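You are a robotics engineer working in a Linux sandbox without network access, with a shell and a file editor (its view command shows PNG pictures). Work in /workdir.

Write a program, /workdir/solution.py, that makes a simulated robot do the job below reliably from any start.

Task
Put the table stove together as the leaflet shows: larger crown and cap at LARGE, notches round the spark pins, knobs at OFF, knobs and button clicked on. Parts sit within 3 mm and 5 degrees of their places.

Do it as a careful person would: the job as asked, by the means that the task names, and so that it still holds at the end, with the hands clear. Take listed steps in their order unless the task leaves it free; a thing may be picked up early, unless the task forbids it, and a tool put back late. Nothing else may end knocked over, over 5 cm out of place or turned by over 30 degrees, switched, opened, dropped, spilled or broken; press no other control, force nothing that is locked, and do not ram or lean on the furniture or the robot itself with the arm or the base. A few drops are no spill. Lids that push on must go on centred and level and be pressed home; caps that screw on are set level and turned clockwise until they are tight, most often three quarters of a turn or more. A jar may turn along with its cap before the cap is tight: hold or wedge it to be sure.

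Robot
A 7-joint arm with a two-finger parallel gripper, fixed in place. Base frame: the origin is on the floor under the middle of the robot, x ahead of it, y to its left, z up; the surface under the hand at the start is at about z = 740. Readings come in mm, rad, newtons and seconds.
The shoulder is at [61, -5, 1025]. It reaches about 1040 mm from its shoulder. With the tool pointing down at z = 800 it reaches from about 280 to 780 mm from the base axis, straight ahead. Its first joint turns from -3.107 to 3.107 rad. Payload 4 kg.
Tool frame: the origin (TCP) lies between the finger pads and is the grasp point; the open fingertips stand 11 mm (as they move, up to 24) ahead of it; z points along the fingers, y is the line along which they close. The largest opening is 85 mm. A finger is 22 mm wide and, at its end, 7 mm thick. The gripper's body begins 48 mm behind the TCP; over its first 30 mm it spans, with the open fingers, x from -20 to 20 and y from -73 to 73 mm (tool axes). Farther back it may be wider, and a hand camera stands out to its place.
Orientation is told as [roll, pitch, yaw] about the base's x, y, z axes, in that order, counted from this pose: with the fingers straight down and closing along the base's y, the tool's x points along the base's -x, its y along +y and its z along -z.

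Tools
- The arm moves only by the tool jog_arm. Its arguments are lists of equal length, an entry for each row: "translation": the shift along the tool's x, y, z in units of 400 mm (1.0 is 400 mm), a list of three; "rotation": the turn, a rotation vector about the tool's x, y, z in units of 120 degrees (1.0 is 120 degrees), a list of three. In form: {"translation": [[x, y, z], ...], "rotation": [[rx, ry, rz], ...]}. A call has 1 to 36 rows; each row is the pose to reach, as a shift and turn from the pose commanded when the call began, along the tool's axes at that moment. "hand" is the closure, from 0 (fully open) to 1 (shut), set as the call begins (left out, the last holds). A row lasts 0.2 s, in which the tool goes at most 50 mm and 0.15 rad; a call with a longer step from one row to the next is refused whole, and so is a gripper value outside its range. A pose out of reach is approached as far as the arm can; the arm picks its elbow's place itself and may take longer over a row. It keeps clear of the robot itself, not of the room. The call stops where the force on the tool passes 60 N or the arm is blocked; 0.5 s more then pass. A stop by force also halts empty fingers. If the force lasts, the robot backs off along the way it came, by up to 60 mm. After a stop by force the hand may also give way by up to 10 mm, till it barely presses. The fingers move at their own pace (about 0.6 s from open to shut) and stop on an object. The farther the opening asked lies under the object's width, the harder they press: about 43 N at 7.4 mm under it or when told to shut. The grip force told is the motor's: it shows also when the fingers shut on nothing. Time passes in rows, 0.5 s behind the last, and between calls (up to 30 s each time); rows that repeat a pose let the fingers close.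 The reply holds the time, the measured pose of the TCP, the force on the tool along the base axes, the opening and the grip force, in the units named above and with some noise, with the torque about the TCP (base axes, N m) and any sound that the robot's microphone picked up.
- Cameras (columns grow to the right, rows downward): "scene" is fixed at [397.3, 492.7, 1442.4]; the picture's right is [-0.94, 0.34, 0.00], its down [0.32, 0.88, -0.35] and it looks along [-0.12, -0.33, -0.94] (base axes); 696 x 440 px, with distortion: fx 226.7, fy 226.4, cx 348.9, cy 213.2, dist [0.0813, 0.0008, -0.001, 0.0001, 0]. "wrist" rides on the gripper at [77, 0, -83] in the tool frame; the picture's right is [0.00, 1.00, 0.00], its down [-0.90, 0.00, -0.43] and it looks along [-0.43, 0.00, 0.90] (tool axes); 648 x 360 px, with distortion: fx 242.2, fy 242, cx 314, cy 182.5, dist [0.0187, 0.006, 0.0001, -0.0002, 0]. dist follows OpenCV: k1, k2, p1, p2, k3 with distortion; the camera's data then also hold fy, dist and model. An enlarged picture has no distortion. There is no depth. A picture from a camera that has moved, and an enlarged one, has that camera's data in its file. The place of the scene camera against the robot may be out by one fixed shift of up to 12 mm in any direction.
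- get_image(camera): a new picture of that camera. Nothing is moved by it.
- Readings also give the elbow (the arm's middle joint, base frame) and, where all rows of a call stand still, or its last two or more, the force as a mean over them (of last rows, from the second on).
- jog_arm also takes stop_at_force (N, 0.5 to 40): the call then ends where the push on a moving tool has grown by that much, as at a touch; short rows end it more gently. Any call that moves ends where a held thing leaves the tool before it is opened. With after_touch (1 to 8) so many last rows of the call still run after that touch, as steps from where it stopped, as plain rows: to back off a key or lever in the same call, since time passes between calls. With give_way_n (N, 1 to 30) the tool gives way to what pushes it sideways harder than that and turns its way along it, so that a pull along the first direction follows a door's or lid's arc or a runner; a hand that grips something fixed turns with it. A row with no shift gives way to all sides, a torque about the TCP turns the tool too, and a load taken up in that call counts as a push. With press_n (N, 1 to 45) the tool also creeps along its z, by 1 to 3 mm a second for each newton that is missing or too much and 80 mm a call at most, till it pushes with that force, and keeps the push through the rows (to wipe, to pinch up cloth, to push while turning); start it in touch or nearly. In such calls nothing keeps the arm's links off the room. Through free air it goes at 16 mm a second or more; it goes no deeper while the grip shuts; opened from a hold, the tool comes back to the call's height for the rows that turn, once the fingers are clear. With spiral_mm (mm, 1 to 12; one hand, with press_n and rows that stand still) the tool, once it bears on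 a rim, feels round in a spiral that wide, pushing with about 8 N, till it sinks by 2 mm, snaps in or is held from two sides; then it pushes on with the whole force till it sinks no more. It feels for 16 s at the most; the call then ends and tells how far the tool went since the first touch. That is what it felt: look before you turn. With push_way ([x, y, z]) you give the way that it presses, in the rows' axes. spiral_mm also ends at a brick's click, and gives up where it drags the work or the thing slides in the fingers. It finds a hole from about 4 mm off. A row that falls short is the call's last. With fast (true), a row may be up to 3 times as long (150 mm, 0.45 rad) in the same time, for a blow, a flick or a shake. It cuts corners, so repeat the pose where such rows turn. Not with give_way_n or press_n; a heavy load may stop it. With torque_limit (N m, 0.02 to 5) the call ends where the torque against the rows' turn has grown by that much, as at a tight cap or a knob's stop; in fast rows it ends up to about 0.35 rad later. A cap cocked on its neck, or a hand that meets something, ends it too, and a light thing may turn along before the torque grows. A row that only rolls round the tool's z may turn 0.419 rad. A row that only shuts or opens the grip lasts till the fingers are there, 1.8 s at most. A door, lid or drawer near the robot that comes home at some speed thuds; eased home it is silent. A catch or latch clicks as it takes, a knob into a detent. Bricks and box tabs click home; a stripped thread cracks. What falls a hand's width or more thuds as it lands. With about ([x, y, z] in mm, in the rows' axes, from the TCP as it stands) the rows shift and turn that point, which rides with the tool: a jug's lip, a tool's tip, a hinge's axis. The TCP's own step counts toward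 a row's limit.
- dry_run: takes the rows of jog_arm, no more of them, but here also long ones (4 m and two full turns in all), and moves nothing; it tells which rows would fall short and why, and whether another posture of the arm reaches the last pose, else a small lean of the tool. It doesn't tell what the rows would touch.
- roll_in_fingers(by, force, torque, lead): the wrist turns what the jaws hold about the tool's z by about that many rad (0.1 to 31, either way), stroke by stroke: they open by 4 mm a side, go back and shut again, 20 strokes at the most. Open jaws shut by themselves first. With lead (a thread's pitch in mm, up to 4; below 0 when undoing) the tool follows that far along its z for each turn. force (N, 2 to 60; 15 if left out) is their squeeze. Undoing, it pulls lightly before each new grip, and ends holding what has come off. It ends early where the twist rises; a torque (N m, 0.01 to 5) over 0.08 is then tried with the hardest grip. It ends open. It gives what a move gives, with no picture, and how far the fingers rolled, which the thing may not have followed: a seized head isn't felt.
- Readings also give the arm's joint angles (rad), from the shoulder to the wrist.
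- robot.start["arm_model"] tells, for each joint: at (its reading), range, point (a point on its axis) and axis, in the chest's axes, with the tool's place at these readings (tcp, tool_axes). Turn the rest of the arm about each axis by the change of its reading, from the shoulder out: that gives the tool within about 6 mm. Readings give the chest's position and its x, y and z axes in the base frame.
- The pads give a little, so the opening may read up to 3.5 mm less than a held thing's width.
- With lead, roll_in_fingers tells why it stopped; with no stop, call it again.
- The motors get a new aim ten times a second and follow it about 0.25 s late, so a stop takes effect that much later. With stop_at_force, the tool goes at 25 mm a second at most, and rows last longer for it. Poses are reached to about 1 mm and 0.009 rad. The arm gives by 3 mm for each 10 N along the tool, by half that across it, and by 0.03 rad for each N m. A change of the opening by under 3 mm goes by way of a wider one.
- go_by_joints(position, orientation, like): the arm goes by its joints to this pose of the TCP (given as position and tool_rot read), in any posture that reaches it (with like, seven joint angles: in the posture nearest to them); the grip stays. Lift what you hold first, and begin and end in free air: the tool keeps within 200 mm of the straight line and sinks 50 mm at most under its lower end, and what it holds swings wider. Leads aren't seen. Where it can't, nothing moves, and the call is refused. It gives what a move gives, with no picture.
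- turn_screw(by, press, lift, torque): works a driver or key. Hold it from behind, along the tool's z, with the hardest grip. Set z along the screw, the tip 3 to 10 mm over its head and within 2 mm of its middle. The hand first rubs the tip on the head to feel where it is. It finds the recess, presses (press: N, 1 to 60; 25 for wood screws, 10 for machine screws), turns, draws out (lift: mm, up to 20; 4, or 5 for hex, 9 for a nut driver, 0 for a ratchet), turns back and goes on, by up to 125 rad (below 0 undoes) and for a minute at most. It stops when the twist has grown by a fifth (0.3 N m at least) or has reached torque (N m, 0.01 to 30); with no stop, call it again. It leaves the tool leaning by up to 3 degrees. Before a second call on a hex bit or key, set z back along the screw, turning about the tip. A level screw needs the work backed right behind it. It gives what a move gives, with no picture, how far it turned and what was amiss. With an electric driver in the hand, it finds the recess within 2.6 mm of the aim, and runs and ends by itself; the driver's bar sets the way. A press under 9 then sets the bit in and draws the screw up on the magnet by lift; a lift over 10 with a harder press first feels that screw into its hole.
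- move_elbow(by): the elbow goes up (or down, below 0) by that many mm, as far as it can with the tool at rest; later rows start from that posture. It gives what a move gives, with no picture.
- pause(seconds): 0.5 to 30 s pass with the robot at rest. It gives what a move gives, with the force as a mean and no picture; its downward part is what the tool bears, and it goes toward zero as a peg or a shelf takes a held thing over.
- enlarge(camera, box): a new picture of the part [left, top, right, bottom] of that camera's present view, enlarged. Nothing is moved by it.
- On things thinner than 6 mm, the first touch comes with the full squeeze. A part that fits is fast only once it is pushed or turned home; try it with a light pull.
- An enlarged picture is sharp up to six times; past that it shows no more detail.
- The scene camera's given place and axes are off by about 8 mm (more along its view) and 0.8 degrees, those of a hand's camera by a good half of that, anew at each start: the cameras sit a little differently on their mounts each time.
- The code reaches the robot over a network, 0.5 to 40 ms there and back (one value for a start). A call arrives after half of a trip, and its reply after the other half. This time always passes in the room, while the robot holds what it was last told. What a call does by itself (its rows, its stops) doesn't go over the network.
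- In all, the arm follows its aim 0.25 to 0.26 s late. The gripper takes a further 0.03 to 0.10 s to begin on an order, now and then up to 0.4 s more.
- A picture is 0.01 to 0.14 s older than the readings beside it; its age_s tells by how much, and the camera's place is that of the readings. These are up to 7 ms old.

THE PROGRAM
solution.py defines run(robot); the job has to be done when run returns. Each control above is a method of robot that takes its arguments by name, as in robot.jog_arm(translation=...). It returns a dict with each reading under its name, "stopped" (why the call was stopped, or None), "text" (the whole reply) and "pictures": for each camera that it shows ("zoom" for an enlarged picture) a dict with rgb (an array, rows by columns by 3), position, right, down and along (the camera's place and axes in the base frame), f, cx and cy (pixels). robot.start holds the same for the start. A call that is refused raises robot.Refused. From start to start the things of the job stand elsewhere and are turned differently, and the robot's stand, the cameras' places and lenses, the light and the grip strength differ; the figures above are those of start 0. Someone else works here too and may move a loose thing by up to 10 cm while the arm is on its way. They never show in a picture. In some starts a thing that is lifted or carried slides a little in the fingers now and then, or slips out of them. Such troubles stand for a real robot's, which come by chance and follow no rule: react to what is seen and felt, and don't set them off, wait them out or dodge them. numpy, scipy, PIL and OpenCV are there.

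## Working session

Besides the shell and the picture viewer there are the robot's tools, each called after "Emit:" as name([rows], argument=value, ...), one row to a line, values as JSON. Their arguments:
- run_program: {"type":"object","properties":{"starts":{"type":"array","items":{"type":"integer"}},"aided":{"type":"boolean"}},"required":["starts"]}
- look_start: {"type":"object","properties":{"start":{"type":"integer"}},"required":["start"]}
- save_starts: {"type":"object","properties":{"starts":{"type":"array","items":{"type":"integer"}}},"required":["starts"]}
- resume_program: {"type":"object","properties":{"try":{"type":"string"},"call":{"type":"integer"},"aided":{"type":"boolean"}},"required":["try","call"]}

Start 0 reads:
time_s: 0.0
position: [491.2, -169.5, 1046.5]
tool_rot: [0.0, -0.002, 0.002]
contact_force: [0.3, -0.6, 0.2]
ft_torque: [0.03, 0.01, 0.02]
opening: 85.5
grip_force: 0.0
joint angles: [0.113, 0.431, 0.763, 1.408, -0.297, 1.417, -2.492]
elbow: [238.3, 12.5, 1405.0]
chest position: [0.0, -0.1, 1024.7]
chest axes: [[1.0, 0.0004, 0.0], [-0.0004, 1.0, 0.0], [0.0, 0.0, 1.0]]
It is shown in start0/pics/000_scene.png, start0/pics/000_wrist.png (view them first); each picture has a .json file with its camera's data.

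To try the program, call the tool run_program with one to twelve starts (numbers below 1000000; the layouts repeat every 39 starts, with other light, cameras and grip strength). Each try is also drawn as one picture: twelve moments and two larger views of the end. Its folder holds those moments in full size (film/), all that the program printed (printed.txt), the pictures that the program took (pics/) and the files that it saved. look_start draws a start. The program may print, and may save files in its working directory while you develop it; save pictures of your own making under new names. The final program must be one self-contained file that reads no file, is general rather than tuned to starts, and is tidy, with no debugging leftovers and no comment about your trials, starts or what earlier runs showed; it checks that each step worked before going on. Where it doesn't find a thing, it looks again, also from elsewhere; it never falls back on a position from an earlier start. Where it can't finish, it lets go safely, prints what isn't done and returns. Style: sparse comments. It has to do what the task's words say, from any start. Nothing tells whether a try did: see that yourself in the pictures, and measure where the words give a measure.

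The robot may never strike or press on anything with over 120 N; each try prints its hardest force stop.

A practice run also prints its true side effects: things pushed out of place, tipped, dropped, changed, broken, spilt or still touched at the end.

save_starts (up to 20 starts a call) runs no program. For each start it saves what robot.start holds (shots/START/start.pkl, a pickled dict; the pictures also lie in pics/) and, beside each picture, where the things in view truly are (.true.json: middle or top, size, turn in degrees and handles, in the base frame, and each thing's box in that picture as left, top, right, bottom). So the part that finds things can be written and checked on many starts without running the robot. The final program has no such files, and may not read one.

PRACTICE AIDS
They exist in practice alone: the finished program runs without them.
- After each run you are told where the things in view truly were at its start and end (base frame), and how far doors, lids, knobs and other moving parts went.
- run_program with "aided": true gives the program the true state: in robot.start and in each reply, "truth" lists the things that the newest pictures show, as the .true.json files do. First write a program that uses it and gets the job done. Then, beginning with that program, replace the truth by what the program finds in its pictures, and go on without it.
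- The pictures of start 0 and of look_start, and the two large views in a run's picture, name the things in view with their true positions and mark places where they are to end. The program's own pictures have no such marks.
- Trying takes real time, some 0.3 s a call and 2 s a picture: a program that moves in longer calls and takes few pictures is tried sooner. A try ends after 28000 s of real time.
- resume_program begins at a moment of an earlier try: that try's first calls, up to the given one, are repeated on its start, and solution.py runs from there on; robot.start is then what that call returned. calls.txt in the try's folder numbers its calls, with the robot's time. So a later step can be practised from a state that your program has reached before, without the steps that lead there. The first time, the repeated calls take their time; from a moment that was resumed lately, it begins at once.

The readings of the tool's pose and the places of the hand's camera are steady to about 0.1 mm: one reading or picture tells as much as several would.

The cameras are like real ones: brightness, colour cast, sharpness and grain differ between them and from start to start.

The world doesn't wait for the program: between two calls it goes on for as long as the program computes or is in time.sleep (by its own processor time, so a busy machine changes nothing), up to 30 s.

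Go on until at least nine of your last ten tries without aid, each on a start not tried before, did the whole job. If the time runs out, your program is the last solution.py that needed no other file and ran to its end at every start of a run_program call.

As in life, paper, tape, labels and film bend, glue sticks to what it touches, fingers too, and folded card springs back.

```bash
cd /workdir; ls -laR . | head -50; cat start0/pics/*.json; nproc; python3 -c "import cv2, scipy, numpy; print(cv2.__version__, scipy.__version__, numpy.__version__)"
```

```text
.:
total 16
drwxr-xr-x  4 agent agent 4096 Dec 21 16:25 .
drwxr-xr-x 22 root  root  4096 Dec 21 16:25 ..
drwxr-xr-x  2 agent agent 4096 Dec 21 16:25 pics
drwxr-xr-x  3 agent agent 4096 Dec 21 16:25 start0

./pics:
total 8
drwxr-xr-x 2 agent agent 4096 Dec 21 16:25 .
drwxr-xr-x 4 agent agent 4096 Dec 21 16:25 ..

./start0:
total 12
drwxr-xr-x 3 agent agent 4096 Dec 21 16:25 .
drwxr-xr-x 4 agent agent 4096 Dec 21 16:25 ..
drwxr-xr-x 2 agent agent 4096 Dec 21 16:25 pics

./start0/pics:
total 756
drwxr-xr-x 2 agent agent   4096 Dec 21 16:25 .
drwxr-xr-x 3 agent agent   4096 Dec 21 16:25 ..
-rw-r--r-- 1 agent agent    273 Jan  1  1970 000_scene.json
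-rw-r--r-- 1 agent agent 442794 Jan  1  1970 000_scene.png
-rw-r--r-- 1 agent agent    273 Jan  1  1970 000_wrist.json
-rw-r--r-- 1 agent agent 307344 Jan  1  1970 000_wrist.png
{"position": [397.3, 492.7, 1442.4], "right": [-0.9398, 0.3419, 0.0], "down": [0.3207, 0.8817, -0.3462], "along": [-0.1183, -0.3253, -0.9382], "f": 226.7, "cx": 348.9, "cy": 213.2, "fy": 226.4, "dist": [0.0813, 0.0008, -0.001, 0.0001, 0], "model": "radial", "age_s": 0.081}{"position": [413.8, -169.2, 1129.3], "right": [-0.0013, 1.0, -0.0011], "down": [0.9024, 0.0016, 0.4308], "along": [0.4308, -0.0005, -0.9024], "f": 242.2, "cx": 314.0, "cy": 182.5, "fy": 242.0, "dist": [0.0187, 0.006, 0.0001, -0.0002, 0], "model": "radial", "age_s": 0.047}2
4.12.0 1.16.1 2.3.5
```

View /workdir/start0/pics/000_scene.png

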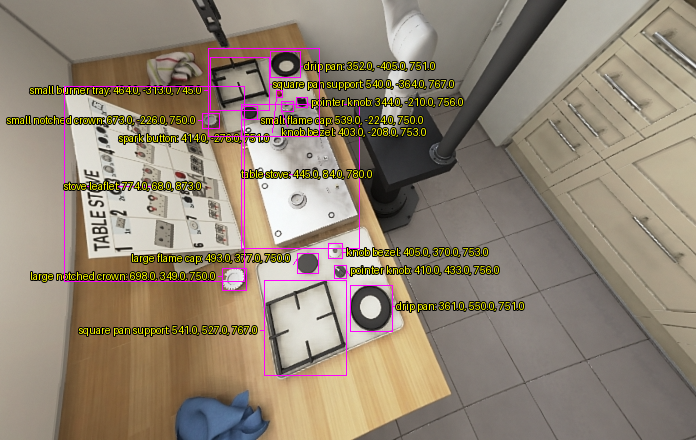

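View /workdir/start0/pics/000_wrist.png

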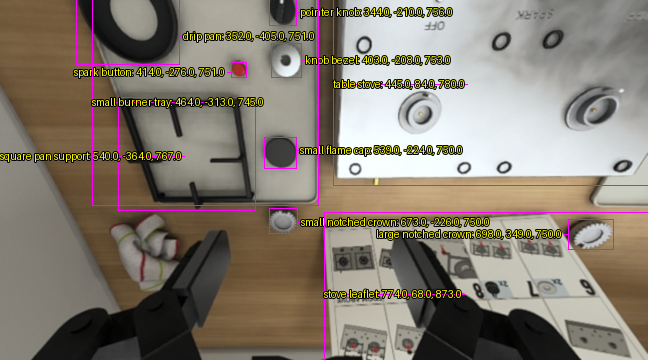

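Emit:
save_starts(starts=[0,1,2,3,4,5,6,7,8,9,10,11,12,13,14,15,16,17,18,19])

```text
shots/0: start.pkl, pics/000_scene.true.json, pics/000_wrist.true.json
shots/1: start.pkl, pics/000_scene.true.json, pics/000_wrist.true.json
shots/2: start.pkl, pics/000_scene.true.json, pics/000_wrist.true.json
shots/3: start.pkl, pics/000_scene.true.json, pics/000_wrist.true.json
shots/4: start.pkl, pics/000_scene.true.json, pics/000_wrist.true.json
shots/5: start.pkl, pics/000_scene.true.json, pics/000_wrist.true.json
shots/6: start.pkl, pics/000_scene.true.json, pics/000_wrist.true.json
shots/7: start.pkl, pics/000_scene.true.json, pics/000_wrist.true.json
shots/8: start.pkl, pics/000_scene.true.json, pics/000_wrist.true.json
shots/9: start.pkl, pics/000_scene.true.json, pics/000_wrist.true.json
shots/10: start.pkl, pics/000_scene.true.json, pics/000_wrist.true.json
shots/11: start.pkl, pics/000_scene.true.json, pics/000_wrist.true.json
shots/12: start.pkl, pics/000_scene.true.json, pics/000_wrist.true.json
shots/13: start.pkl, pics/000_scene.true.json, pics/000_wrist.true.json
shots/14: start.pkl, pics/000_scene.true.json, pics/000_wrist.true.json
shots/15: start.pkl, pics/000_scene.true.json, pics/000_wrist.true.json
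shots/16: start.pkl, pics/000_scene.true.json, pics/000_wrist.true.json
shots/17: start.pkl, pics/000_scene.true.json, pics/000_wrist.true.json
shots/18: start.pkl, pics/000_scene.true.json, pics/000_wrist.true.json
shots/19: start.pkl, pics/000_scene.true.json, pics/000_wrist.true.json
```

Emit:
look_start(start=1)

```text
time_s: 0.0
position: [315.3, -334.9, 1083.8]
tool_rot: [0.0, 0.0, 0.0]
contact_force: [0.5, 0.3, 0.6]
ft_torque: [0.03, -0.01, 0.0]
opening: 85.4
grip_force: 0.0
joint angles: [-0.908, 0.262, 0.021, 1.431, -0.005, 1.449, -2.213]
elbow: [121.9, -88.3, 1432.5]
chest position: [-0.2, -0.1, 1024.8]
chest axes: [[1.0, 0.0004, 0.0], [-0.0004, 1.0, 0.0], [0.0, 0.0, 1.0]]
pictures: runs/002_start1/pics/000_scene.png, runs/002_start1/pics/000_wrist.png
```

```bash
cd /workdir; ls shots/0 shots/0/pics; cat shots/0/pics/000_scene.true.json; echo; python3 -c "
import pickle
d=pickle.load(open('shots/0/start.pkl','rb'))
for k,v in d.items():
    if k=='pictures':
        for c,p in v.items():
            print(c,{a:(b.shape if hasattr(b,'shape') and b.ndim==3 else b) for a,b in p.items()})
    else: print(k,repr(v))
"
```

```text
shots/0:
pics
start.pkl

shots/0/pics:
000_scene.json
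000_scene.png
000_scene.true.json
000_wrist.json
000_wrist.png
000_wrist.true.json
{"time_s": 0.0, "things": [{"name": "table stove", "centre": [445.0, 84.0, 780.0], "size": [440.0, 280.0, 80.0], "yaw": -89.0, "tilt": 0, "foot_top_z": [740.0, 820.0], "box": [241, 104, 359, 248]}, {"name": "drip pan", "centre": [361.0, 550.0, 751.0], "size": [112.0, 112.0, 14.0], "yaw": -90.0, "tilt": 0, "foot_top_z": [744.0, 758.0], "box": [350, 285, 392, 331]}, {"name": "large notched crown", "centre": [698.0, 349.0, 750.0], "size": [56.0, 56.0, 20.0], "yaw": -27.0, "tilt": 0, "foot_top_z": [740.0, 760.0], "box": [222, 268, 246, 290]}, {"name": "large flame cap", "centre": [493.0, 377.0, 750.0], "size": [60.0, 60.0, 12.0], "yaw": -90.0, "tilt": 0, "foot_top_z": [744.0, 755.0], "box": [297, 253, 318, 273]}, {"name": "square pan support", "centre": [541.0, 527.0, 767.0], "size": [172.0, 172.0, 47.0], "yaw": -90.0, "tilt": 0, "foot_top_z": [744.0, 791.0], "box": [264, 280, 346, 375]}, {"name": "knob bezel", "centre": [405.0, 370.0, 753.0], "size": [39.0, 41.0, 5.0], "yaw": -90.0, "tilt": 0, "foot_top_z": [751.0, 756.0], "box": [328, 243, 342, 258]}, {"name": "drip pan", "centre": [352.0, -405.0, 751.0], "size": [112.0, 112.0, 14.0], "yaw": 39.0, "tilt": 0, "foot_top_z": [744.0, 758.0], "box": [270, 51, 300, 77]}, {"name": "small notched crown", "centre": [673.0, -226.0, 750.0], "size": [48.0, 48.0, 20.0], "yaw": 169.0, "tilt": 0, "foot_top_z": [740.0, 760.0], "box": [202, 113, 219, 128]}, {"name": "small flame cap", "centre": [539.0, -224.0, 750.0], "size": [52.0, 52.0, 12.0], "yaw": -122.0, "tilt": 0, "foot_top_z": [744.0, 755.0], "box": [241, 106, 257, 119]}, {"name": "square pan support", "centre": [540.0, -364.0, 767.0], "size": [172.0, 172.0, 47.0], "yaw": -89.0, "tilt": 0, "foot_top_z":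 [744.0, 791.0], "box": [210, 57, 269, 110]}, {"name": "knob bezel", "centre": [403.0, -208.0, 753.0], "size": [39.0, 41.0, 5.0], "yaw": -89.0, "tilt": 0, "foot_top_z": [751.0, 756.0], "box": [281, 101, 293, 111]}, {"name": "pointer knob", "centre": [410.0, 433.0, 756.0], "size": [33.0, 33.0, 25.0], "yaw": -148.0, "tilt": 0, "foot_top_z": [744.0, 769.0], "box": [334, 265, 346, 278]}, {"name": "pointer knob", "centre": [344.0, -210.0, 756.0], "size": [33.0, 33.0, 25.0], "yaw": 75.0, "tilt": 0, "foot_top_z": [744.0, 769.0], "box": [296, 97, 307, 107]}, {"name": "spark button", "centre": [414.0, -276.0, 751.0], "size": [18.0, 18.0, 14.0], "yaw": 110.0, "tilt": 0, "foot_top_z": [744.0, 758.0], "box": [276, 90, 282, 97]}, {"name": "small burner tray", "centre": [464.0, -313.0, 745.0], "size": [300.0, 350.0, 11.0], "yaw": -89.0, "tilt": 0, "foot_top_z": [740.0, 751.0], "box": [208, 48, 319, 136]}, {"name": "stove leaflet", "centre": [774.0, 68.0, 873.0], "size": [420.0, 193.0, 265.0], "yaw": -85.0, "tilt": 0, "foot_top_z": [740.0, 1005.0], "box": [64, 86, 244, 281]}]}
stopped None
text 'time_s: 0.0\nposition: [491.2, -169.5, 1046.5]\ntool_rot: [0.0, -0.002, 0.002]\ncontact_force: [0.3, -0.6, 0.2]\nft_torque: [0.03, 0.01, 0.02]\nopening: 85.5\ngrip_force: 0.0\njoint angles: [0.113, 0.431, 0.763, 1.408, -0.297, 1.417, -2.492]\nelbow: [238.3, 12.5, 1405.0]\nchest position: [0.0, -0.1, 1024.7]\nchest axes: [[1.0, 0.0004, 0.0], [-0.0004, 1.0, 0.0], [0.0, 0.0, 1.0]]'
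time_s 0.0
position [491.2, -169.5, 1046.5]
tool_rot [0.0, -0.002, 0.002]
contact_force [0.3, -0.6, 0.2]
ft_torque [0.03, 0.01, 0.02]
opening 85.5
grip_force 0.0
joint angles [0.113, 0.431, 0.763, 1.408, -0.297, 1.417, -2.492]
elbow [238.3, 12.5, 1405.0]
chest position [0.0, -0.1, 1024.7]
chest axes [[1.0, 0.0004, 0.0], [-0.0004, 1.0, 0.0], [0.0, 0.0, 1.0]]
scene {'position': array([ 397.3,  492.7, 1442.4]), 'right': array([-0.9398,  0.3419,  0.    ]), 'down': array([ 0.3207,  0.8817, -0.3462]), 'along': array([-0.1183, -0.3253, -0.9382]), 'f': 226.7, 'cx': 348.9, 'cy': 213.2, 'fy': 226.4, 'dist': array([ 0.0813,  0.0008, -0.001 ,  0.0001,  0.    ]), 'model': 'radial', 'age_s': 0.081, 'rgb': (440, 696, 3)}
wrist {'position': array([ 413.8, -169.2, 1129.3]), 'right': array([-0.0013,  1.    , -0.0011]), 'down': array([0.9024, 0.0016, 0.4308]), 'along': array([ 4.308e-01, -5.000e-04, -9.024e-01]), 'f': 242.2, 'cx': 314.0, 'cy': 182.5, 'fy': 242.0, 'dist': array([ 0.0187,  0.006 ,  0.0001, -0.0002,  0.    ]), 'model': 'radial', 'age_s': 0.047, 'rgb': (360, 648, 3)}
arm_model {'at': [0.11275, 0.4311, 0.76341, 1.40848, -0.29653, 1.41773, -2.49181], 'range': [[-3.05433, 3.05433], [-2.19911, 2.19911], [-3.05433, 3.05433], [0.03491, 2.53073], [-3.05433, 3.05433], [-2.04204, 2.04204], [-3.05433, 3.05433]], 'point': [[60.0, 0.0, -128.4], [60.6, -5.3, 0.0], [148.7, -1.8, 191.1], [239.5, 13.1, 380.4], [407.1, -106.4, 347.1], [490.6, -169.5, 331.1], [490.9, -169.5, 163.6]], 'axis': [[0.0, 0.0, 1.0], [-0.1125, 0.9937, 0.0], [-0.4152, -0.047, -0.9085], [0.5429, 0.7885, -0.2889], [-0.7875, 0.5975, 0.1511], [0.6045, 0.7966, 0.0], [-0.0011, 0.0008, 1.0]], 'slides': [False, False, False, False, False, False, False], 'tcp': [491.0, -169.7, 21.6], 'tool_axes': [[-1.0, -0.0007, -0.0011], [-0.0007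, 1.0, -0.0008], [0.0011, -0.0008, -1.0]]}
```

View /workdir/runs/002_start1/pics/000_scene.png

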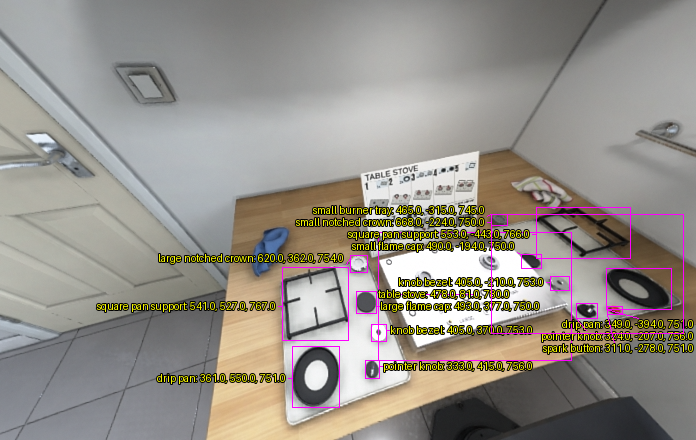

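View /workdir/runs/002_start1/pics/000_wrist.png

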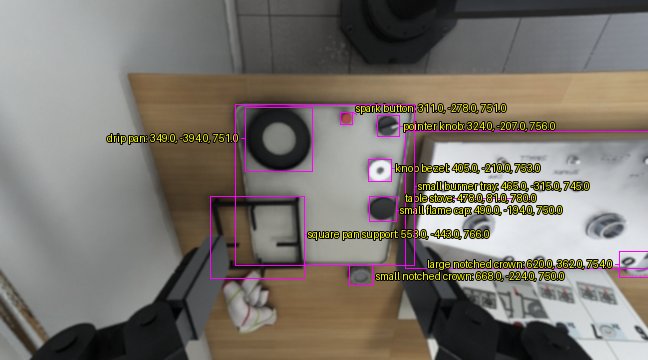

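Emit:
save_starts(starts=[20,21,22,23,24,25,26,27,28,29,30,31,32,33,34,35,36,37,38])

```text
shots/20: start.pkl, pics/000_scene.true.json, pics/000_wrist.true.json
shots/21: start.pkl, pics/000_scene.true.json, pics/000_wrist.true.json
shots/22: start.pkl, pics/000_scene.true.json, pics/000_wrist.true.json
shots/23: start.pkl, pics/000_scene.true.json, pics/000_wrist.true.json
shots/24: start.pkl, pics/000_scene.true.json, pics/000_wrist.true.json
shots/25: start.pkl, pics/000_scene.true.json, pics/000_wrist.true.json
shots/26: start.pkl, pics/000_scene.true.json, pics/000_wrist.true.json
shots/27: start.pkl, pics/000_scene.true.json, pics/000_wrist.true.json
shots/28: start.pkl, pics/000_scene.true.json, pics/000_wrist.true.json
shots/29: start.pkl, pics/000_scene.true.json, pics/000_wrist.true.json
shots/30: start.pkl, pics/000_scene.true.json, pics/000_wrist.true.json
shots/31: start.pkl, pics/000_scene.true.json, pics/000_wrist.true.json
shots/32: start.pkl, pics/000_scene.true.json, pics/000_wrist.true.json
shots/33: start.pkl, pics/000_scene.true.json, pics/000_wrist.true.json
shots/34: start.pkl, pics/000_scene.true.json, pics/000_wrist.true.json
shots/35: start.pkl, pics/000_scene.true.json, pics/000_wrist.true.json
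shots/36: start.pkl, pics/000_scene.true.json, pics/000_wrist.true.json
shots/37: start.pkl, pics/000_scene.true.json, pics/000_wrist.true.json
shots/38: start.pkl, pics/000_scene.true.json, pics/000_wrist.true.json
```

```bash
cd /workdir; cat > tab.py <<'E'
import json,pickle,collections,sys
import numpy as np
D=collections.defaultdict(list)
for s in range(39):
    try: d=pickle.load(open(f'shots/{s}/start.pkl','rb'))
    except: continue
    th={}
    for c in ('scene','wrist'):
        for t in json.load(open(f'shots/{s}/pics/000_{c}.true.json'))['things']:
            th[(t['name'],tuple(t['centre']))]=t
    print(s,d['position'],d['tool_rot'],'scene',d['pictures']['scene']['position'],d['pictures']['scene']['f'],d['pictures']['scene']['rgb'].shape,'wr',d['pictures']['wrist']['f'],d['pictures']['wrist']['rgb'].shape, d['chest position'])
    for t in th.values(): D[t['name']].append((s,t['centre'],t['size'],t['yaw'],t['tilt']))
for k,v in D.items():
    a=np.array([x[1] for x in v]); 
    print(k,len(v),a.min(0),a.max(0),set(tuple(x[2]) for x in v),set(x[4] for x in v))
for x in D['table stove']: print(x)
E
python3 tab.py
```

```text
0 [491.2, -169.5, 1046.5] [0.0, -0.002, 0.002] scene [ 397.3  492.7 1442.4] 226.7 (440, 696, 3) wr 242.2 (360, 648, 3) [0.0, -0.1, 1024.7]
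1 [315.3, -334.9, 1083.8] [0.0, 0.0, 0.0] scene [ 234.8  496.  1447.1] 226.7 (440, 696, 3) wr 242.2 (360, 648, 3) [-0.2, -0.1, 1024.8]
2 [337.2, -312.4, 1038.1] [0.0, 0.0, 0.001] scene [ 227.2  489.6 1444.4] 301.7 (440, 696, 3) wr 242.2 (360, 648, 3) [-0.1, 0.1, 1024.8]
3 [518.1, 64.8, 1018.6] [0.0, 0.0, 0.0] scene [ 233.4 -496.4 1443.7] 259.3 (440, 696, 3) wr 242.2 (360, 648, 3) [-0.1, -0.2, 1024.9]
4 [380.7, 183.3, 1101.3] [0.0, 0.0, 0.0] scene [  63.   494.  1445.6] 284.4 (440, 696, 3) wr 242.2 (360, 648, 3) [0.2, -0.1, 1024.8]
5 [452.5, 80.7, 1109.8] [0.0, 0.0, 0.0] scene [ 408.6 -489.9 1444.9] 230.1 (440, 696, 3) wr 242.2 (360, 648, 3) [0.1, 0.0, 1024.7]
6 [369.1, 325.3, 1032.3] [0.002, 0.0, 0.0] scene [ 397.6  639.8 1441.1] 236.3 (440, 696, 3) wr 242.2 (360, 648, 3) [0.0, 0.2, 1025.0]
7 [463.6, -221.7, 1041.1] [0.0, 0.0, 0.0] scene [ 395.7  491.9 1443. ] 236.1 (440, 696, 3) wr 242.2 (360, 648, 3) [-0.1, 0.1, 1025.0]
8 [242.7, -390.5, 1041.1] [0.0, 0.0, 0.0] scene [ 401.6  489.1 1443.4] 226.7 (440, 696, 3) wr 242.2 (360, 648, 3) [-0.0, -0.1, 1024.9]
9 [417.4, 282.6, 1009.9] [0.0, 0.0, 0.0] scene [ 393.7  642.7 1282.8] 244.6 (440, 696, 3) wr 242.2 (360, 648, 3) [-0.1, 0.2, 1024.8]
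10 [474.1, -183.0, 1025.3] [0.0, 0.0, 0.002] scene [  58.   491.3 1442.2] 268.2 (440, 696, 3) wr 242.2 (360, 648, 3) [-0.0, 0.2, 1024.7]Traceback (most recent call last):
  File "/workdir/tab.py", line 12, in <module>
    for t in th.values(): D[t['name']].append((s,t['centre'],t['size'],t['yaw'],t['tilt']))
                                                             ~^^^^^^^^
KeyError: 'size'
```

```bash
cd /workdir; cat shots/10/pics/000_scene.true.json; echo; cat shots/10/pics/000_wrist.true.json; sed -i "s/t\['size'\],t\['yaw'\],t\['tilt'\]/t.get('size',[]),t.get('yaw'),t.get('tilt')/" tab.py; python3 tab.py
```

```text
{"time_s": 0.0, "things": [{"name": "table stove", "centre": [411.0, 136.0, 780.0], "size": [440.0, 280.0, 80.0], "yaw": -89.0, "tilt": 0, "foot_top_z": [740.0, 820.0], "box": [260, 133, 419, 271]}, {"name": "drip pan", "centre": [311.0, 600.0, 751.0], "size": [112.0, 112.0, 14.0], "yaw": -90.0, "tilt": 0, "foot_top_z": [744.0, 758.0], "box": [209, 308, 263, 363]}, {"name": "large notched crown", "centre": [615.0, 398.0, 751.0], "size": [56.0, 56.0, 20.0], "yaw": -26.0, "tilt": 5, "foot_top_z": [738.0, 764.0], "box": [224, 199, 246, 217]}, {"name": "large flame cap", "centre": [441.0, 443.0, 750.0], "size": [60.0, 60.0, 12.0], "yaw": 98.0, "tilt": 0, "foot_top_z": [744.0, 755.0], "box": [247, 244, 270, 264]}, {"name": "square pan support", "centre": [491.0, 577.0, 767.0], "size": [172.0, 172.0, 47.0], "yaw": -90.0, "tilt": 0, "foot_top_z": [744.0, 791.0], "box": [150, 234, 252, 329]}, {"name": "knob bezel", "centre": [355.0, 420.0, 753.0], "size": [39.0, 41.0, 5.0], "yaw": -90.0, "tilt": 0, "foot_top_z": [751.0, 756.0], "box": [277, 260, 293, 275]}, {"name": "drip pan", "centre": [311.0, -340.0, 751.0], "size": [112.0, 112.0, 14.0], "yaw": -90.0, "tilt":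 0, "foot_top_z": [744.0, 758.0], "box": [432, 122, 465, 146]}, {"name": "small notched crown", "centre": [633.0, -155.0, 750.0], "size": [48.0, 48.0, 20.0], "yaw": -49.0, "tilt": 0, "foot_top_z": [740.0, 760.0], "box": [345, 113, 358, 125]}, {"name": "small flame cap", "centre": [497.0, -176.0, 750.0], "size": [52.0, 52.0, 12.0], "yaw": -52.0, "tilt": 0, "foot_top_z": [744.0, 755.0], "box": [374, 128, 389, 139]}, {"name": "square pan support", "centre": [506.0, -388.0, 766.0], "size": [172.0, 172.0, 47.0], "yaw": -11.0, "tilt": 1, "foot_top_z": [740.0, 791.0], "box": [383, 84, 445, 127]}, {"name": "knob bezel", "centre": [355.0, -160.0, 753.0], "size": [39.0, 41.0, 5.0], "yaw": -90.0, "tilt": 0, "foot_top_z": [751.0, 756.0], "box": [404, 149, 416, 159]}, {"name": "pointer knob", "centre": [351.0, 489.0, 756.0], "size": [33.0, 33.0, 25.0], "yaw": 118.0, "tilt": 0, "foot_top_z": [744.0, 769.0], "box": [258, 281, 273, 295]}, {"name": "pointer knob", "centre": [287.0, -160.0, 756.0], "size": [33.0, 33.0, 25.0], "yaw": -60.0, "tilt": 0, "foot_top_z": [744.0, 769.0], "box": [421, 160, 431, 169]}, {"name": "spark button", "centre": [342.0, -256.0, 751.0], "size": [18.0, 18.0, 14.0], "yaw": 25.0, "tilt": 0, "foot_top_z": [744.0, 758.0], "box": [425, 139, 432, 145]}, {"name": "small burner tray", "centre": [415.0, -265.0, 745.0], "size": [300.0, 350.0, 11.0], "yaw": -90.0, "tilt": 0, "foot_top_z": [740.0, 751.0], "box": [354, 93, 475, 179]}, {"name": "striped cloth", "centre": [702.0, -445.0, 763.0], "corners": [[614.0, -426.0, 741.0], [620.0, -478.0, 775.0], [798.0, -448.0, 746.0], [812.0, -394.0, 741.0]], "top_z": 804.0, "box": [358, 62, 406, 92]}]}
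{"time_s": 0.0, "things": [{"name": "table stove", "centre": [411.0, 136.0, 780.0], "size": [440.0, 280.0, 80.0], "yaw": -89.0, "tilt": 0, "foot_top_z": [740.0, 820.0], "box": [377, -13, 667, 177]}, {"name": "drip pan", "centre": [311.0, 600.0, 751.0], "size": [112.0, 112.0, 14.0], "yaw": -90.0, "tilt": 0, "foot_top_z": [744.0, 758.0]}, {"name": "large notched crown", "centre": [615.0, 398.0, 751.0], "size": [56.0, 56.0, 20.0], "yaw": -26.0, "tilt": 5, "foot_top_z": [738.0, 764.0], "box": [641, 193, 660, 221]}, {"name": "large flame cap", "centre": [441.0, 443.0, 750.0], "size": [60.0, 60.0, 12.0], "yaw": 98.0, "tilt": 0, "foot_top_z": [744.0, 755.0]}, {"name": "square pan support", "centre": [491.0, 577.0, 767.0], "size": [172.0, 172.0, 47.0], "yaw": -90.0, "tilt": 0, "foot_top_z": [744.0, 791.0]}, {"name": "knob bezel", "centre": [355.0, 420.0, 753.0], "size": [39.0, 41.0, 5.0], "yaw": -90.0, "tilt": 0, "foot_top_z": [751.0, 756.0]}, {"name": "drip pan", "centre": [311.0, -340.0, 751.0], "size": [112.0, 112.0, 14.0], "yaw": -90.0, "tilt": 0, "foot_top_z": [744.0, 758.0], "box": [132, -4, 229, 39]}, {"name": "small notched crown", "centre": [633.0, -155.0, 750.0], "size": [48.0, 48.0, 20.0], "yaw": -49.0, "tilt": 0, "foot_top_z": [740.0, 760.0], "box": [316, 200, 344, 227]}, {"name": "small flame cap", "centre": [497.0, -176.0, 750.0], "size": [52.0, 52.0, 12.0], "yaw": -52.0, "tilt": 0, "foot_top_z": [744.0, 755.0], "box": [301, 120, 335, 154]}, {"name": "square pan support", "centre": [506.0, -388.0, 766.0], "size": [172.0, 172.0, 47.0], "yaw": -11.0, "tilt": 1, "foot_top_z": [740.0, 791.0], "box": [100, 71, 242, 204]}, {"name": "knob bezel", "centre": [355.0, -160.0, 753.0], "size": [39.0, 41.0, 5.0], "yaw": -90.0, "tilt": 0, "foot_top_z": [751.0, 756.0], "box": [315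, 6, 348, 45]}, {"name": "pointer knob", "centre": [351.0, 489.0, 756.0], "size": [33.0, 33.0, 25.0], "yaw": 118.0, "tilt": 0, "foot_top_z": [744.0, 769.0]}, {"name": "pointer knob", "centre": [287.0, -160.0, 756.0], "size": [33.0, 33.0, 25.0], "yaw": -60.0, "tilt": 0, "foot_top_z": [744.0, 769.0]}, {"name": "spark button", "centre": [342.0, -256.0, 751.0], "size": [18.0, 18.0, 14.0], "yaw": 25.0, "tilt": 0, "foot_top_z": [744.0, 758.0], "box": [246, 4, 262, 25]}, {"name": "small burner tray", "centre": [415.0, -265.0, 745.0], "size": [300.0, 350.0, 11.0], "yaw": -90.0, "tilt": 0, "foot_top_z": [740.0, 751.0], "box": [118, -5, 368, 192]}, {"name": "striped cloth", "centre": [702.0, -445.0, 763.0], "corners": [[614.0, -426.0, 741.0], [620.0, -478.0, 775.0], [798.0, -448.0, 746.0], [812.0, -394.0, 741.0]], "top_z": 804.0, "box": [130, 201, 192, 272]}]}0 [491.2, -169.5, 1046.5] [0.0, -0.002, 0.002] scene [ 397.3  492.7 1442.4] 226.7 (440, 696, 3) wr 242.2 (360, 648, 3) [0.0, -0.1, 1024.7]
1 [315.3, -334.9, 1083.8] [0.0, 0.0, 0.0] scene [ 234.8  496.  1447.1] 226.7 (440, 696, 3) wr 242.2 (360, 648, 3) [-0.2, -0.1, 1024.8]
2 [337.2, -312.4, 1038.1] [0.0, 0.0, 0.001] scene [ 227.2  489.6 1444.4] 301.7 (440, 696, 3) wr 242.2 (360, 648, 3) [-0.1, 0.1, 1024.8]
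3 [518.1, 64.8, 1018.6] [0.0, 0.0, 0.0] scene [ 233.4 -496.4 1443.7] 259.3 (440, 696, 3) wr 242.2 (360, 648, 3) [-0.1, -0.2, 1024.9]
4 [380.7, 183.3, 1101.3] [0.0, 0.0, 0.0] scene [  63.   494.  1445.6] 284.4 (440, 696, 3) wr 242.2 (360, 648, 3) [0.2, -0.1, 1024.8]
5 [452.5, 80.7, 1109.8] [0.0, 0.0, 0.0] scene [ 408.6 -489.9 1444.9] 230.1 (440, 696, 3) wr 242.2 (360, 648, 3) [0.1, 0.0, 1024.7]
6 [369.1, 325.3, 1032.3] [0.002, 0.0, 0.0] scene [ 397.6  639.8 1441.1] 236.3 (440, 696, 3) wr 242.2 (360, 648, 3) [0.0, 0.2, 1025.0]
7 [463.6, -221.7, 1041.1] [0.0, 0.0, 0.0] scene [ 395.7  491.9 1443. ] 236.1 (440, 696, 3) wr 242.2 (360, 648, 3) [-0.1, 0.1, 1025.0]
8 [242.7, -390.5, 1041.1] [0.0, 0.0, 0.0] scene [ 401.6  489.1 1443.4] 226.7 (440, 696, 3) wr 242.2 (360, 648, 3) [-0.0, -0.1, 1024.9]
9 [417.4, 282.6, 1009.9] [0.0, 0.0, 0.0] scene [ 393.7  642.7 1282.8] 244.6 (440, 696, 3) wr 242.2 (360, 648, 3) [-0.1, 0.2, 1024.8]
10 [474.1, -183.0, 1025.3] [0.0, 0.0, 0.002] scene [  58.   491.3 1442.2] 268.2 (440, 696, 3) wr 242.2 (360, 648, 3) [-0.0, 0.2, 1024.7]
11 [456.5, 55.4, 1026.1] [0.0, 0.0, 0.002] scene [ 231.7 -495.6 1444.3] 309.0 (440, 696, 3) wr 242.2 (360, 648, 3) [-0.0, 0.0, 1024.7]
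12 [436.2, -70.6, 1093.5] [0.0, 0.0, 0.0] scene [  63.7  492.5 1447.3] 260.3 (440, 696, 3) wr 242.2 (360, 648, 3) [-0.0, 0.0, 1024.9]
13 [448.6, 96.4, 1112.7] [0.0, 0.0, 0.0] scene [ 221.9  493.5 1441.5] 226.7 (440, 696, 3) wr 242.2 (360, 648, 3) [0.1, 0.0, 1024.8]
14 [220.9, -304.6, 1108.7] [0.0, 0.0, 0.0] scene [ 395.4 -641.1 1440.8] 308.3 (440, 696, 3) wr 242.2 (360, 648, 3) [0.2, 0.1, 1024.9]
15 [470.3, 159.2, 1064.7] [0.0, 0.0, 0.0] scene [ 408.1 -484.3 1447. ] 284.6 (440, 696, 3) wr 242.2 (360, 648, 3) [-0.1, -0.1, 1024.7]
16 [458.9, -28.2, 1109.8] [0.0, 0.0, 0.0] scene [ 220.6  488.  1444.4] 286.6 (440, 696, 3) wr 242.2 (360, 648, 3) [0.0, -0.1, 1024.6]
17 [306.8, -349.4, 1091.4] [0.0, 0.0, 0.0] scene [ 395.7  492.3 1442.4] 226.7 (440, 696, 3) wr 242.2 (360, 648, 3) [-0.1, 0.1, 1024.8]
18 [448.8, 100.7, 1100.4] [0.0, 0.0, 0.0] scene [  59.4  507.1 1443.9] 226.7 (440, 696, 3) wr 242.2 (360, 648, 3) [0.1, 0.0, 1024.9]
19 [448.9, 148.4, 1029.8] [0.0, 0.0, 0.0] scene [ 400.1 -491.4 1442.2] 226.7 (440, 696, 3) wr 242.2 (360, 648, 3) [-0.1, -0.0, 1024.6]
20 [463.7, 224.5, 1027.7] [0.0, 0.0, 0.0] scene [  59.3  504.7 1443. ] 276.4 (440, 696, 3) wr 242.2 (360, 648, 3) [0.0, -0.1, 1024.9]
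21 [431.1, -160.2, 1112.0] [0.0, 0.0, 0.0] scene [  62.8  491.9 1444.7] 326.5 (440, 696, 3) wr 242.2 (360, 648, 3) [-0.1, -0.1, 1024.9]
22 [449.2, 98.8, 1092.0] [0.0, 0.0, 0.0] scene [ 222.2  501.1 1441.1] 226.7 (440, 696, 3) wr 242.2 (360, 648, 3) [0.2, -0.2, 1024.9]
23 [426.8, -170.0, 1096.9] [0.0, 0.0, 0.0] scene [  66.2  496.8 1447.8] 282.3 (440, 696, 3) wr 242.2 (360, 648, 3) [-0.1, 0.2, 1024.8]
24 [455.7, 61.2, 1040.1] [0.0, 0.0, 0.0] scene [  59.7  492.2 1442.7] 272.7 (440, 696, 3) wr 242.2 (360, 648, 3) [0.1, -0.1, 1025.0]
25 [465.4, -186.7, 1011.2] [0.0, 0.0, 0.0] scene [  63.8  494.4 1444.6] 317.4 (440, 696, 3) wr 242.2 (360, 648, 3) [-0.0, -0.1, 1024.6]
26 [275.2, 375.0, 1041.4] [0.0, 0.0, 0.0] scene [ 412.3 -484.5 1290.3] 250.4 (440, 696, 3) wr 242.2 (360, 648, 3) [-0.1, -0.0, 1024.7]
27 [456.6, 223.2, 1035.2] [0.0, 0.0, 0.0] scene [  54.3  495.  1441.5] 231.1 (440, 696, 3) wr 242.2 (360, 648, 3) [-0.0, 0.1, 1024.9]
28 [467.1, 9.0, 1043.0] [0.0, -0.002, 0.0] scene [ 232.2  497.4 1442.2] 262.7 (440, 696, 3) wr 242.2 (360, 648, 3) [0.2, -0.1, 1024.8]
29 [173.1, 426.2, 1078.9] [0.0, 0.0, 0.0] scene [ 398.2  494.5 1441.3] 293.7 (440, 696, 3) wr 242.2 (360, 648, 3) [-0.0, -0.0, 1024.8]
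30 [432.1, 78.7, 1086.4] [0.0, -0.002, 0.0] scene [  60.9  493.  1444.6] 323.0 (440, 696, 3) wr 242.2 (360, 648, 3) [-0.1, 0.1, 1024.8]
31 [261.4, 366.8, 1063.3] [0.0, 0.0, 0.0] scene [ 213.4  643.6 1442.5] 228.0 (440, 696, 3) wr 242.2 (360, 648, 3) [0.2, 0.1, 1024.8]
32 [442.6, -315.2, 1055.8] [0.0, 0.0, 0.0] scene [  65.3  495.1 1447.3] 321.0 (440, 696, 3) wr 242.2 (360, 648, 3) [-0.0, -0.0, 1024.9]
33 [300.9, 371.1, 1036.4] [0.0, 0.0, 0.0] scene [ 394.2  641.8 1442.9] 255.2 (440, 696, 3) wr 242.2 (360, 648, 3) [-0.0, 0.1, 1024.7]
34 [471.7, -189.7, 1065.8] [0.0, -0.002, 0.002] scene [  62.2  492.6 1444. ] 278.8 (440, 696, 3) wr 242.2 (360, 648, 3) [0.1, 0.0, 1024.8]
35 [314.9, 372.3, 1056.7] [0.0, 0.0, 0.0] scene [ 394.   643.1 1280.9] 226.7 (440, 696, 3) wr 242.2 (360, 648, 3) [-0.1, -0.1, 1024.8]
36 [218.3, 424.4, 1053.9] [0.0, 0.0, 0.0] scene [ 215.9  644.7 1441.5] 273.5 (440, 696, 3) wr 242.2 (360, 648, 3) [-0.1, -0.1, 1024.7]
37 [312.0, -337.7, 1047.9] [0.0, 0.0, 0.0] scene [  62.8  494.5 1445.3] 260.5 (440, 696, 3) wr 242.2 (360, 648, 3) [0.2, -0.0, 1024.7]
38 [217.6, -306.9, 1109.2] [0.0, 0.0, 0.0] scene [ 399.4 -491.8 1442.1] 291.1 (440, 696, 3) wr 242.2 (360, 648, 3) [-0.2, -0.0, 1024.9]
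table stove 39 [293. -73. 780.] [585. 484. 780.] {(440.0, 280.0, 80.0)} {0}
drip pan 78 [-134. -540.  751.] [672. 715. 751.] {(112.0, 112.0, 14.0)} {0}
large notched crown 39 [211. 217. 750.] [733. 821. 754.] {(56.0, 56.0, 20.0)} {0, 5, 6}
large flame cap 39 [ 82. 215. 750.] [611. 686. 750.] {(60.0, 60.0, 12.0)} {0}
square pan support 78 [  10. -558.  766.] [808. 826. 767.] {(172.0, 172.0, 47.0)} {0, 1}
knob bezel 78 [  25. -360.  753.] [576. 619. 753.] {(39.0, 41.0, 5.0)} {0}
small notched crown 39 [ 560. -350.  750.] [782. 442. 754.] {(48.0, 48.0, 20.0)} {0, 8, 5}
small flame cap 39 [ 419. -367.  750.] [681. 266. 750.] {(52.0, 52.0, 12.0)} {0}
pointer knob 78 [ -24. -376.  752.] [587. 668. 756.] {(33.0, 33.0, 25.0)} {0}
spark button 39 [ 256. -479.  747.] [620. 188. 751.] {(18.0, 18.0, 14.0)} {0}
small burner tray 21 [ 406. -415.  745.] [688. 177. 745.] {(300.0, 350.0, 11.0)} {0}
stove leaflet 16 [ 544. -116.  873.] [808. 627. 873.] {(420.0, 193.0, 265.0)} {0}
large burner tray 5 [ 99. 325. 745.] [465. 665. 745.] {(300.0, 350.0, 11.0)} {0}
striped cloth 1 [ 702. -445.  763.] [ 702. -445.  763.] {()} {None}
(0, [445.0, 84.0, 780.0], [440.0, 280.0, 80.0], -89.0, 0)
(1, [478.0, 81.0, 780.0], [440.0, 280.0, 80.0], -90.0, 0)
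(2, [460.0, 30.0, 780.0], [440.0, 280.0, 80.0], -90.0, 0)
(3, [460.0, -21.0, 780.0], [440.0, 280.0, 80.0], -91.0, 0)
(4, [410.0, 80.0, 780.0], [440.0, 280.0, 80.0], -90.0, 0)
(5, [465.0, 28.0, 780.0], [440.0, 280.0, 80.0], -92.0, 0)
(6, [410.0, 382.0, 780.0], [440.0, 280.0, 80.0], -45.0, 0)
(7, [475.0, 35.0, 780.0], [440.0, 280.0, 80.0], -89.0, 0)
(8, [385.0, 30.0, 780.0], [440.0, 280.0, 80.0], -91.0, 0)
(9, [395.0, 433.0, 780.0], [440.0, 280.0, 80.0], -46.0, 0)
(10, [411.0, 136.0, 780.0], [440.0, 280.0, 80.0], -89.0, 0)
(11, [449.0, -68.0, 780.0], [440.0, 280.0, 80.0], -93.0, 0)
(12, [459.0, 79.0, 780.0], [440.0, 280.0, 80.0], -88.0, 0)
(13, [476.0, 132.0, 780.0], [440.0, 280.0, 80.0], -92.0, 0)
(14, [492.0, -73.0, 780.0], [440.0, 280.0, 80.0], -91.0, 0)
(15, [375.0, 346.0, 780.0], [440.0, 280.0, 80.0], -45.0, 0)
(16, [491.0, -21.0, 780.0], [440.0, 280.0, 80.0], -93.0, 0)
(17, [476.0, 31.0, 780.0], [440.0, 280.0, 80.0], -93.0, 0)
(18, [371.0, 345.0, 780.0], [440.0, 280.0, 80.0], -43.0, 0)
(19, [472.0, -26.0, 780.0], [440.0, 280.0, 80.0], -90.0, 0)
(20, [413.0, 315.0, 780.0], [440.0, 280.0, 80.0], -47.0, 0)
(21, [460.0, 130.0, 780.0], [440.0, 280.0, 80.0], -90.0, 0)
(22, [297.0, 484.0, 780.0], [440.0, 280.0, 80.0], -46.0, 0)
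(23, [432.0, 27.0, 780.0], [440.0, 280.0, 80.0], -90.0, 0)
(24, [585.0, 129.0, 780.0], [440.0, 280.0, 80.0], -89.0, 0)
(25, [413.0, -24.0, 780.0], [440.0, 280.0, 80.0], -92.0, 0)
(26, [402.0, 370.0, 780.0], [440.0, 280.0, 80.0], -45.0, 0)
(27, [397.0, 438.0, 780.0], [440.0, 280.0, 80.0], -45.0, 0)
(28, [452.0, 75.0, 780.0], [440.0, 280.0, 80.0], -91.0, 0)
(29, [375.0, 354.0, 780.0], [440.0, 280.0, 80.0], -46.0, 0)
(30, [445.0, 36.0, 780.0], [440.0, 280.0, 80.0], -88.0, 0)
(31, [375.0, 417.0, 780.0], [440.0, 280.0, 80.0], -45.0, 0)
(32, [560.0, 130.0, 780.0], [440.0, 280.0, 80.0], -90.0, 0)
(33, [339.0, 382.0, 780.0], [440.0, 280.0, 80.0], -45.0, 0)
(34, [460.0, -20.0, 780.0], [440.0, 280.0, 80.0], -90.0, 0)
(35, [293.0, 411.0, 780.0], [440.0, 280.0, 80.0], -46.0, 0)
(36, [315.0, 440.0, 780.0], [440.0, 280.0, 80.0], -45.0, 0)
(37, [415.0, 30.0, 780.0], [440.0, 280.0, 80.0], -89.0, 0)
(38, [443.0, -24.0, 780.0], [440.0, 280.0, 80.0], -90.0, 0)
```

```bash
cd /workdir; cat > mont.py <<'E'
import sys,cv2,numpy as np
def mont(files,out,cols=3,scale=1.0,labels=None):
    ims=[cv2.imread(f) if isinstance(f,str) else f for f in files]
    ims=[cv2.resize(i,None,fx=scale,fy=scale,interpolation=cv2.INTER_CUBIC if scale>1 else cv2.INTER_AREA) for i in ims]
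    h=max(i.shape[0] for i in ims); w=max(i.shape[1] for i in ims)
    rows=(len(ims)+cols-1)//cols
    M=np.zeros((rows*h,cols*w,3),np.uint8)
    for k,i in enumerate(ims):
        if i.ndim==2: i=cv2.cvtColor(i,cv2.COLOR_GRAY2BGR)
        y,x=k//cols*h,k%cols*w
        M[y:y+i.shape[0],x:x+i.shape[1]]=i
        if labels: cv2.putText(M,str(labels[k]),(x+4,y+16),0,0.5,(0,255,255),1)
    cv2.imwrite(out,M)
if __name__=='__main__':
    mont(sys.argv[4:],sys.argv[1],int(sys.argv[2]),float(sys.argv[3]),[f.split('/')[-1][:-4] for f in sys.argv[4:]])
E
mkdir -p v; python3 -c "
from mont import mont
S=[2,3,4,5,6,9,14,22,24]
mont([f'shots/{s}/pics/000_scene.png' for s in S],'v/m1.png',3,0.95,S)
"
```

```text
(no output)
```

View /workdir/v/m1.png

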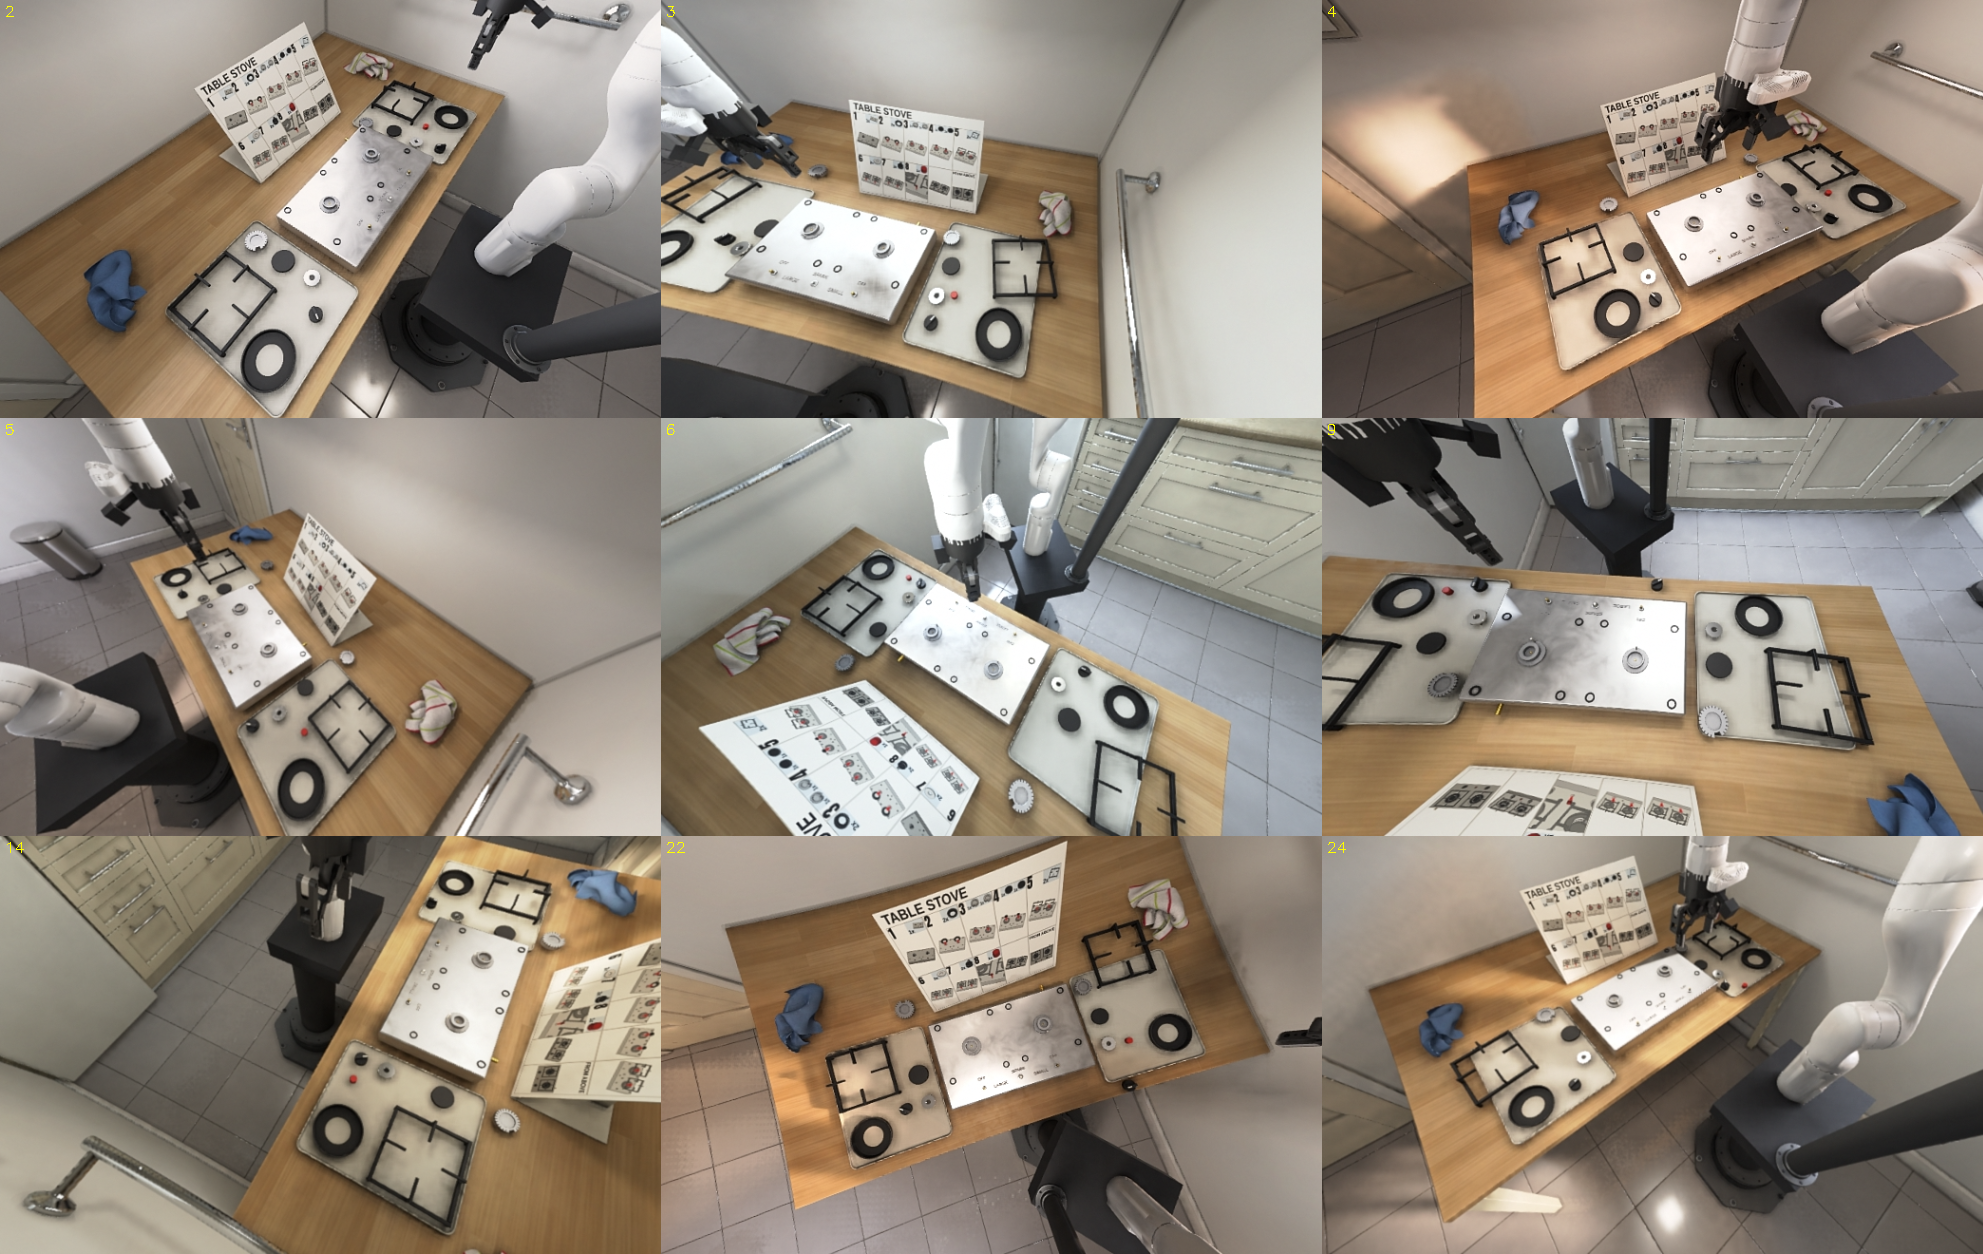

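```bash
cd /workdir; cat > base.py <<'E'
import math
import numpy as np
import cv2
from scipy.spatial.transform import Rotation as Rot

R0 = np.diag([-1.0, 1.0, -1.0])

def rot_of(rpy):
    return Rot.from_euler('xyz', rpy).as_matrix() @ R0

def down(yaw, pitch=0.0):
    return rot_of([0, pitch, yaw])

class Arm:
    def __init__(s, robot):
        s.r = robot
        s.last = robot.start
        s.p = np.array(robot.start['position'], float)
        s.R = rot_of(robot.start['tool_rot'])
    def rows(s, poses, **kw):
        T = [(s.R.T @ (p - s.p) / 400).tolist() for p, R in poses]
        W = [(Rot.from_matrix(s.R.T @ R).as_rotvec() / math.radians(120)).tolist() for p, R in poses]
        s.last = s.r.jog_arm(translation=T, rotation=W, **kw)
        if s.last['stopped']:
            print('stopped', s.last['stopped'])
            s.p = np.array(s.last['position'], float); s.R = rot_of(s.last['tool_rot'])
        else:
            s.p, s.R = np.array(poses[-1][0], float), poses[-1][1]
        return s.last
    def go(s, p, R=None, step=45, **kw):
        p = np.array(p, float); R = s.R if R is None else R
        while True:
            w = Rot.from_matrix(s.R.T @ R).as_rotvec()
            n = max(1, math.ceil(np.linalg.norm(p - s.p) / step), math.ceil(np.linalg.norm(w) / 0.14))
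            m = min(n, 14) if np.linalg.norm(w) > 2 else min(n, 36)
            poses = [(s.p + (p - s.p) * k / n, s.R @ Rot.from_rotvec(w * k / n).as_matrix()) for k in range(1, m + 1)]
            if np.max(np.abs(s.R.T @ (poses[-1][0] - s.p))) > 400:
                poses = poses[:8]; m = 8
            r = s.rows(poses, **kw)
            if m == n or r['stopped']: return r
E
cat base.py > solution.py; cat >> solution.py <<'E'

def run(robot):
    a = Arm(robot)
    def shot(boxes=()):
        r = robot.get_image(camera='wrist')
        for b in boxes: robot.enlarge(camera='wrist', box=b)
        print(a.p, r['text'])
    r = a.go([560, 80, 1050], down(0, -0.5)); print(r['text']); print(r.keys(), r['pictures'].keys())
    shot([[100,0,330,130],[300,0,530,130],[100,110,330,240],[300,110,530,240]])
    a.go([400, 80, 1020], down(0, 0.44))
    shot([[0,0,324,180],[324,0,648,180],[0,100,324,280],[324,100,648,280]])
E
```

```text
(no output)
```

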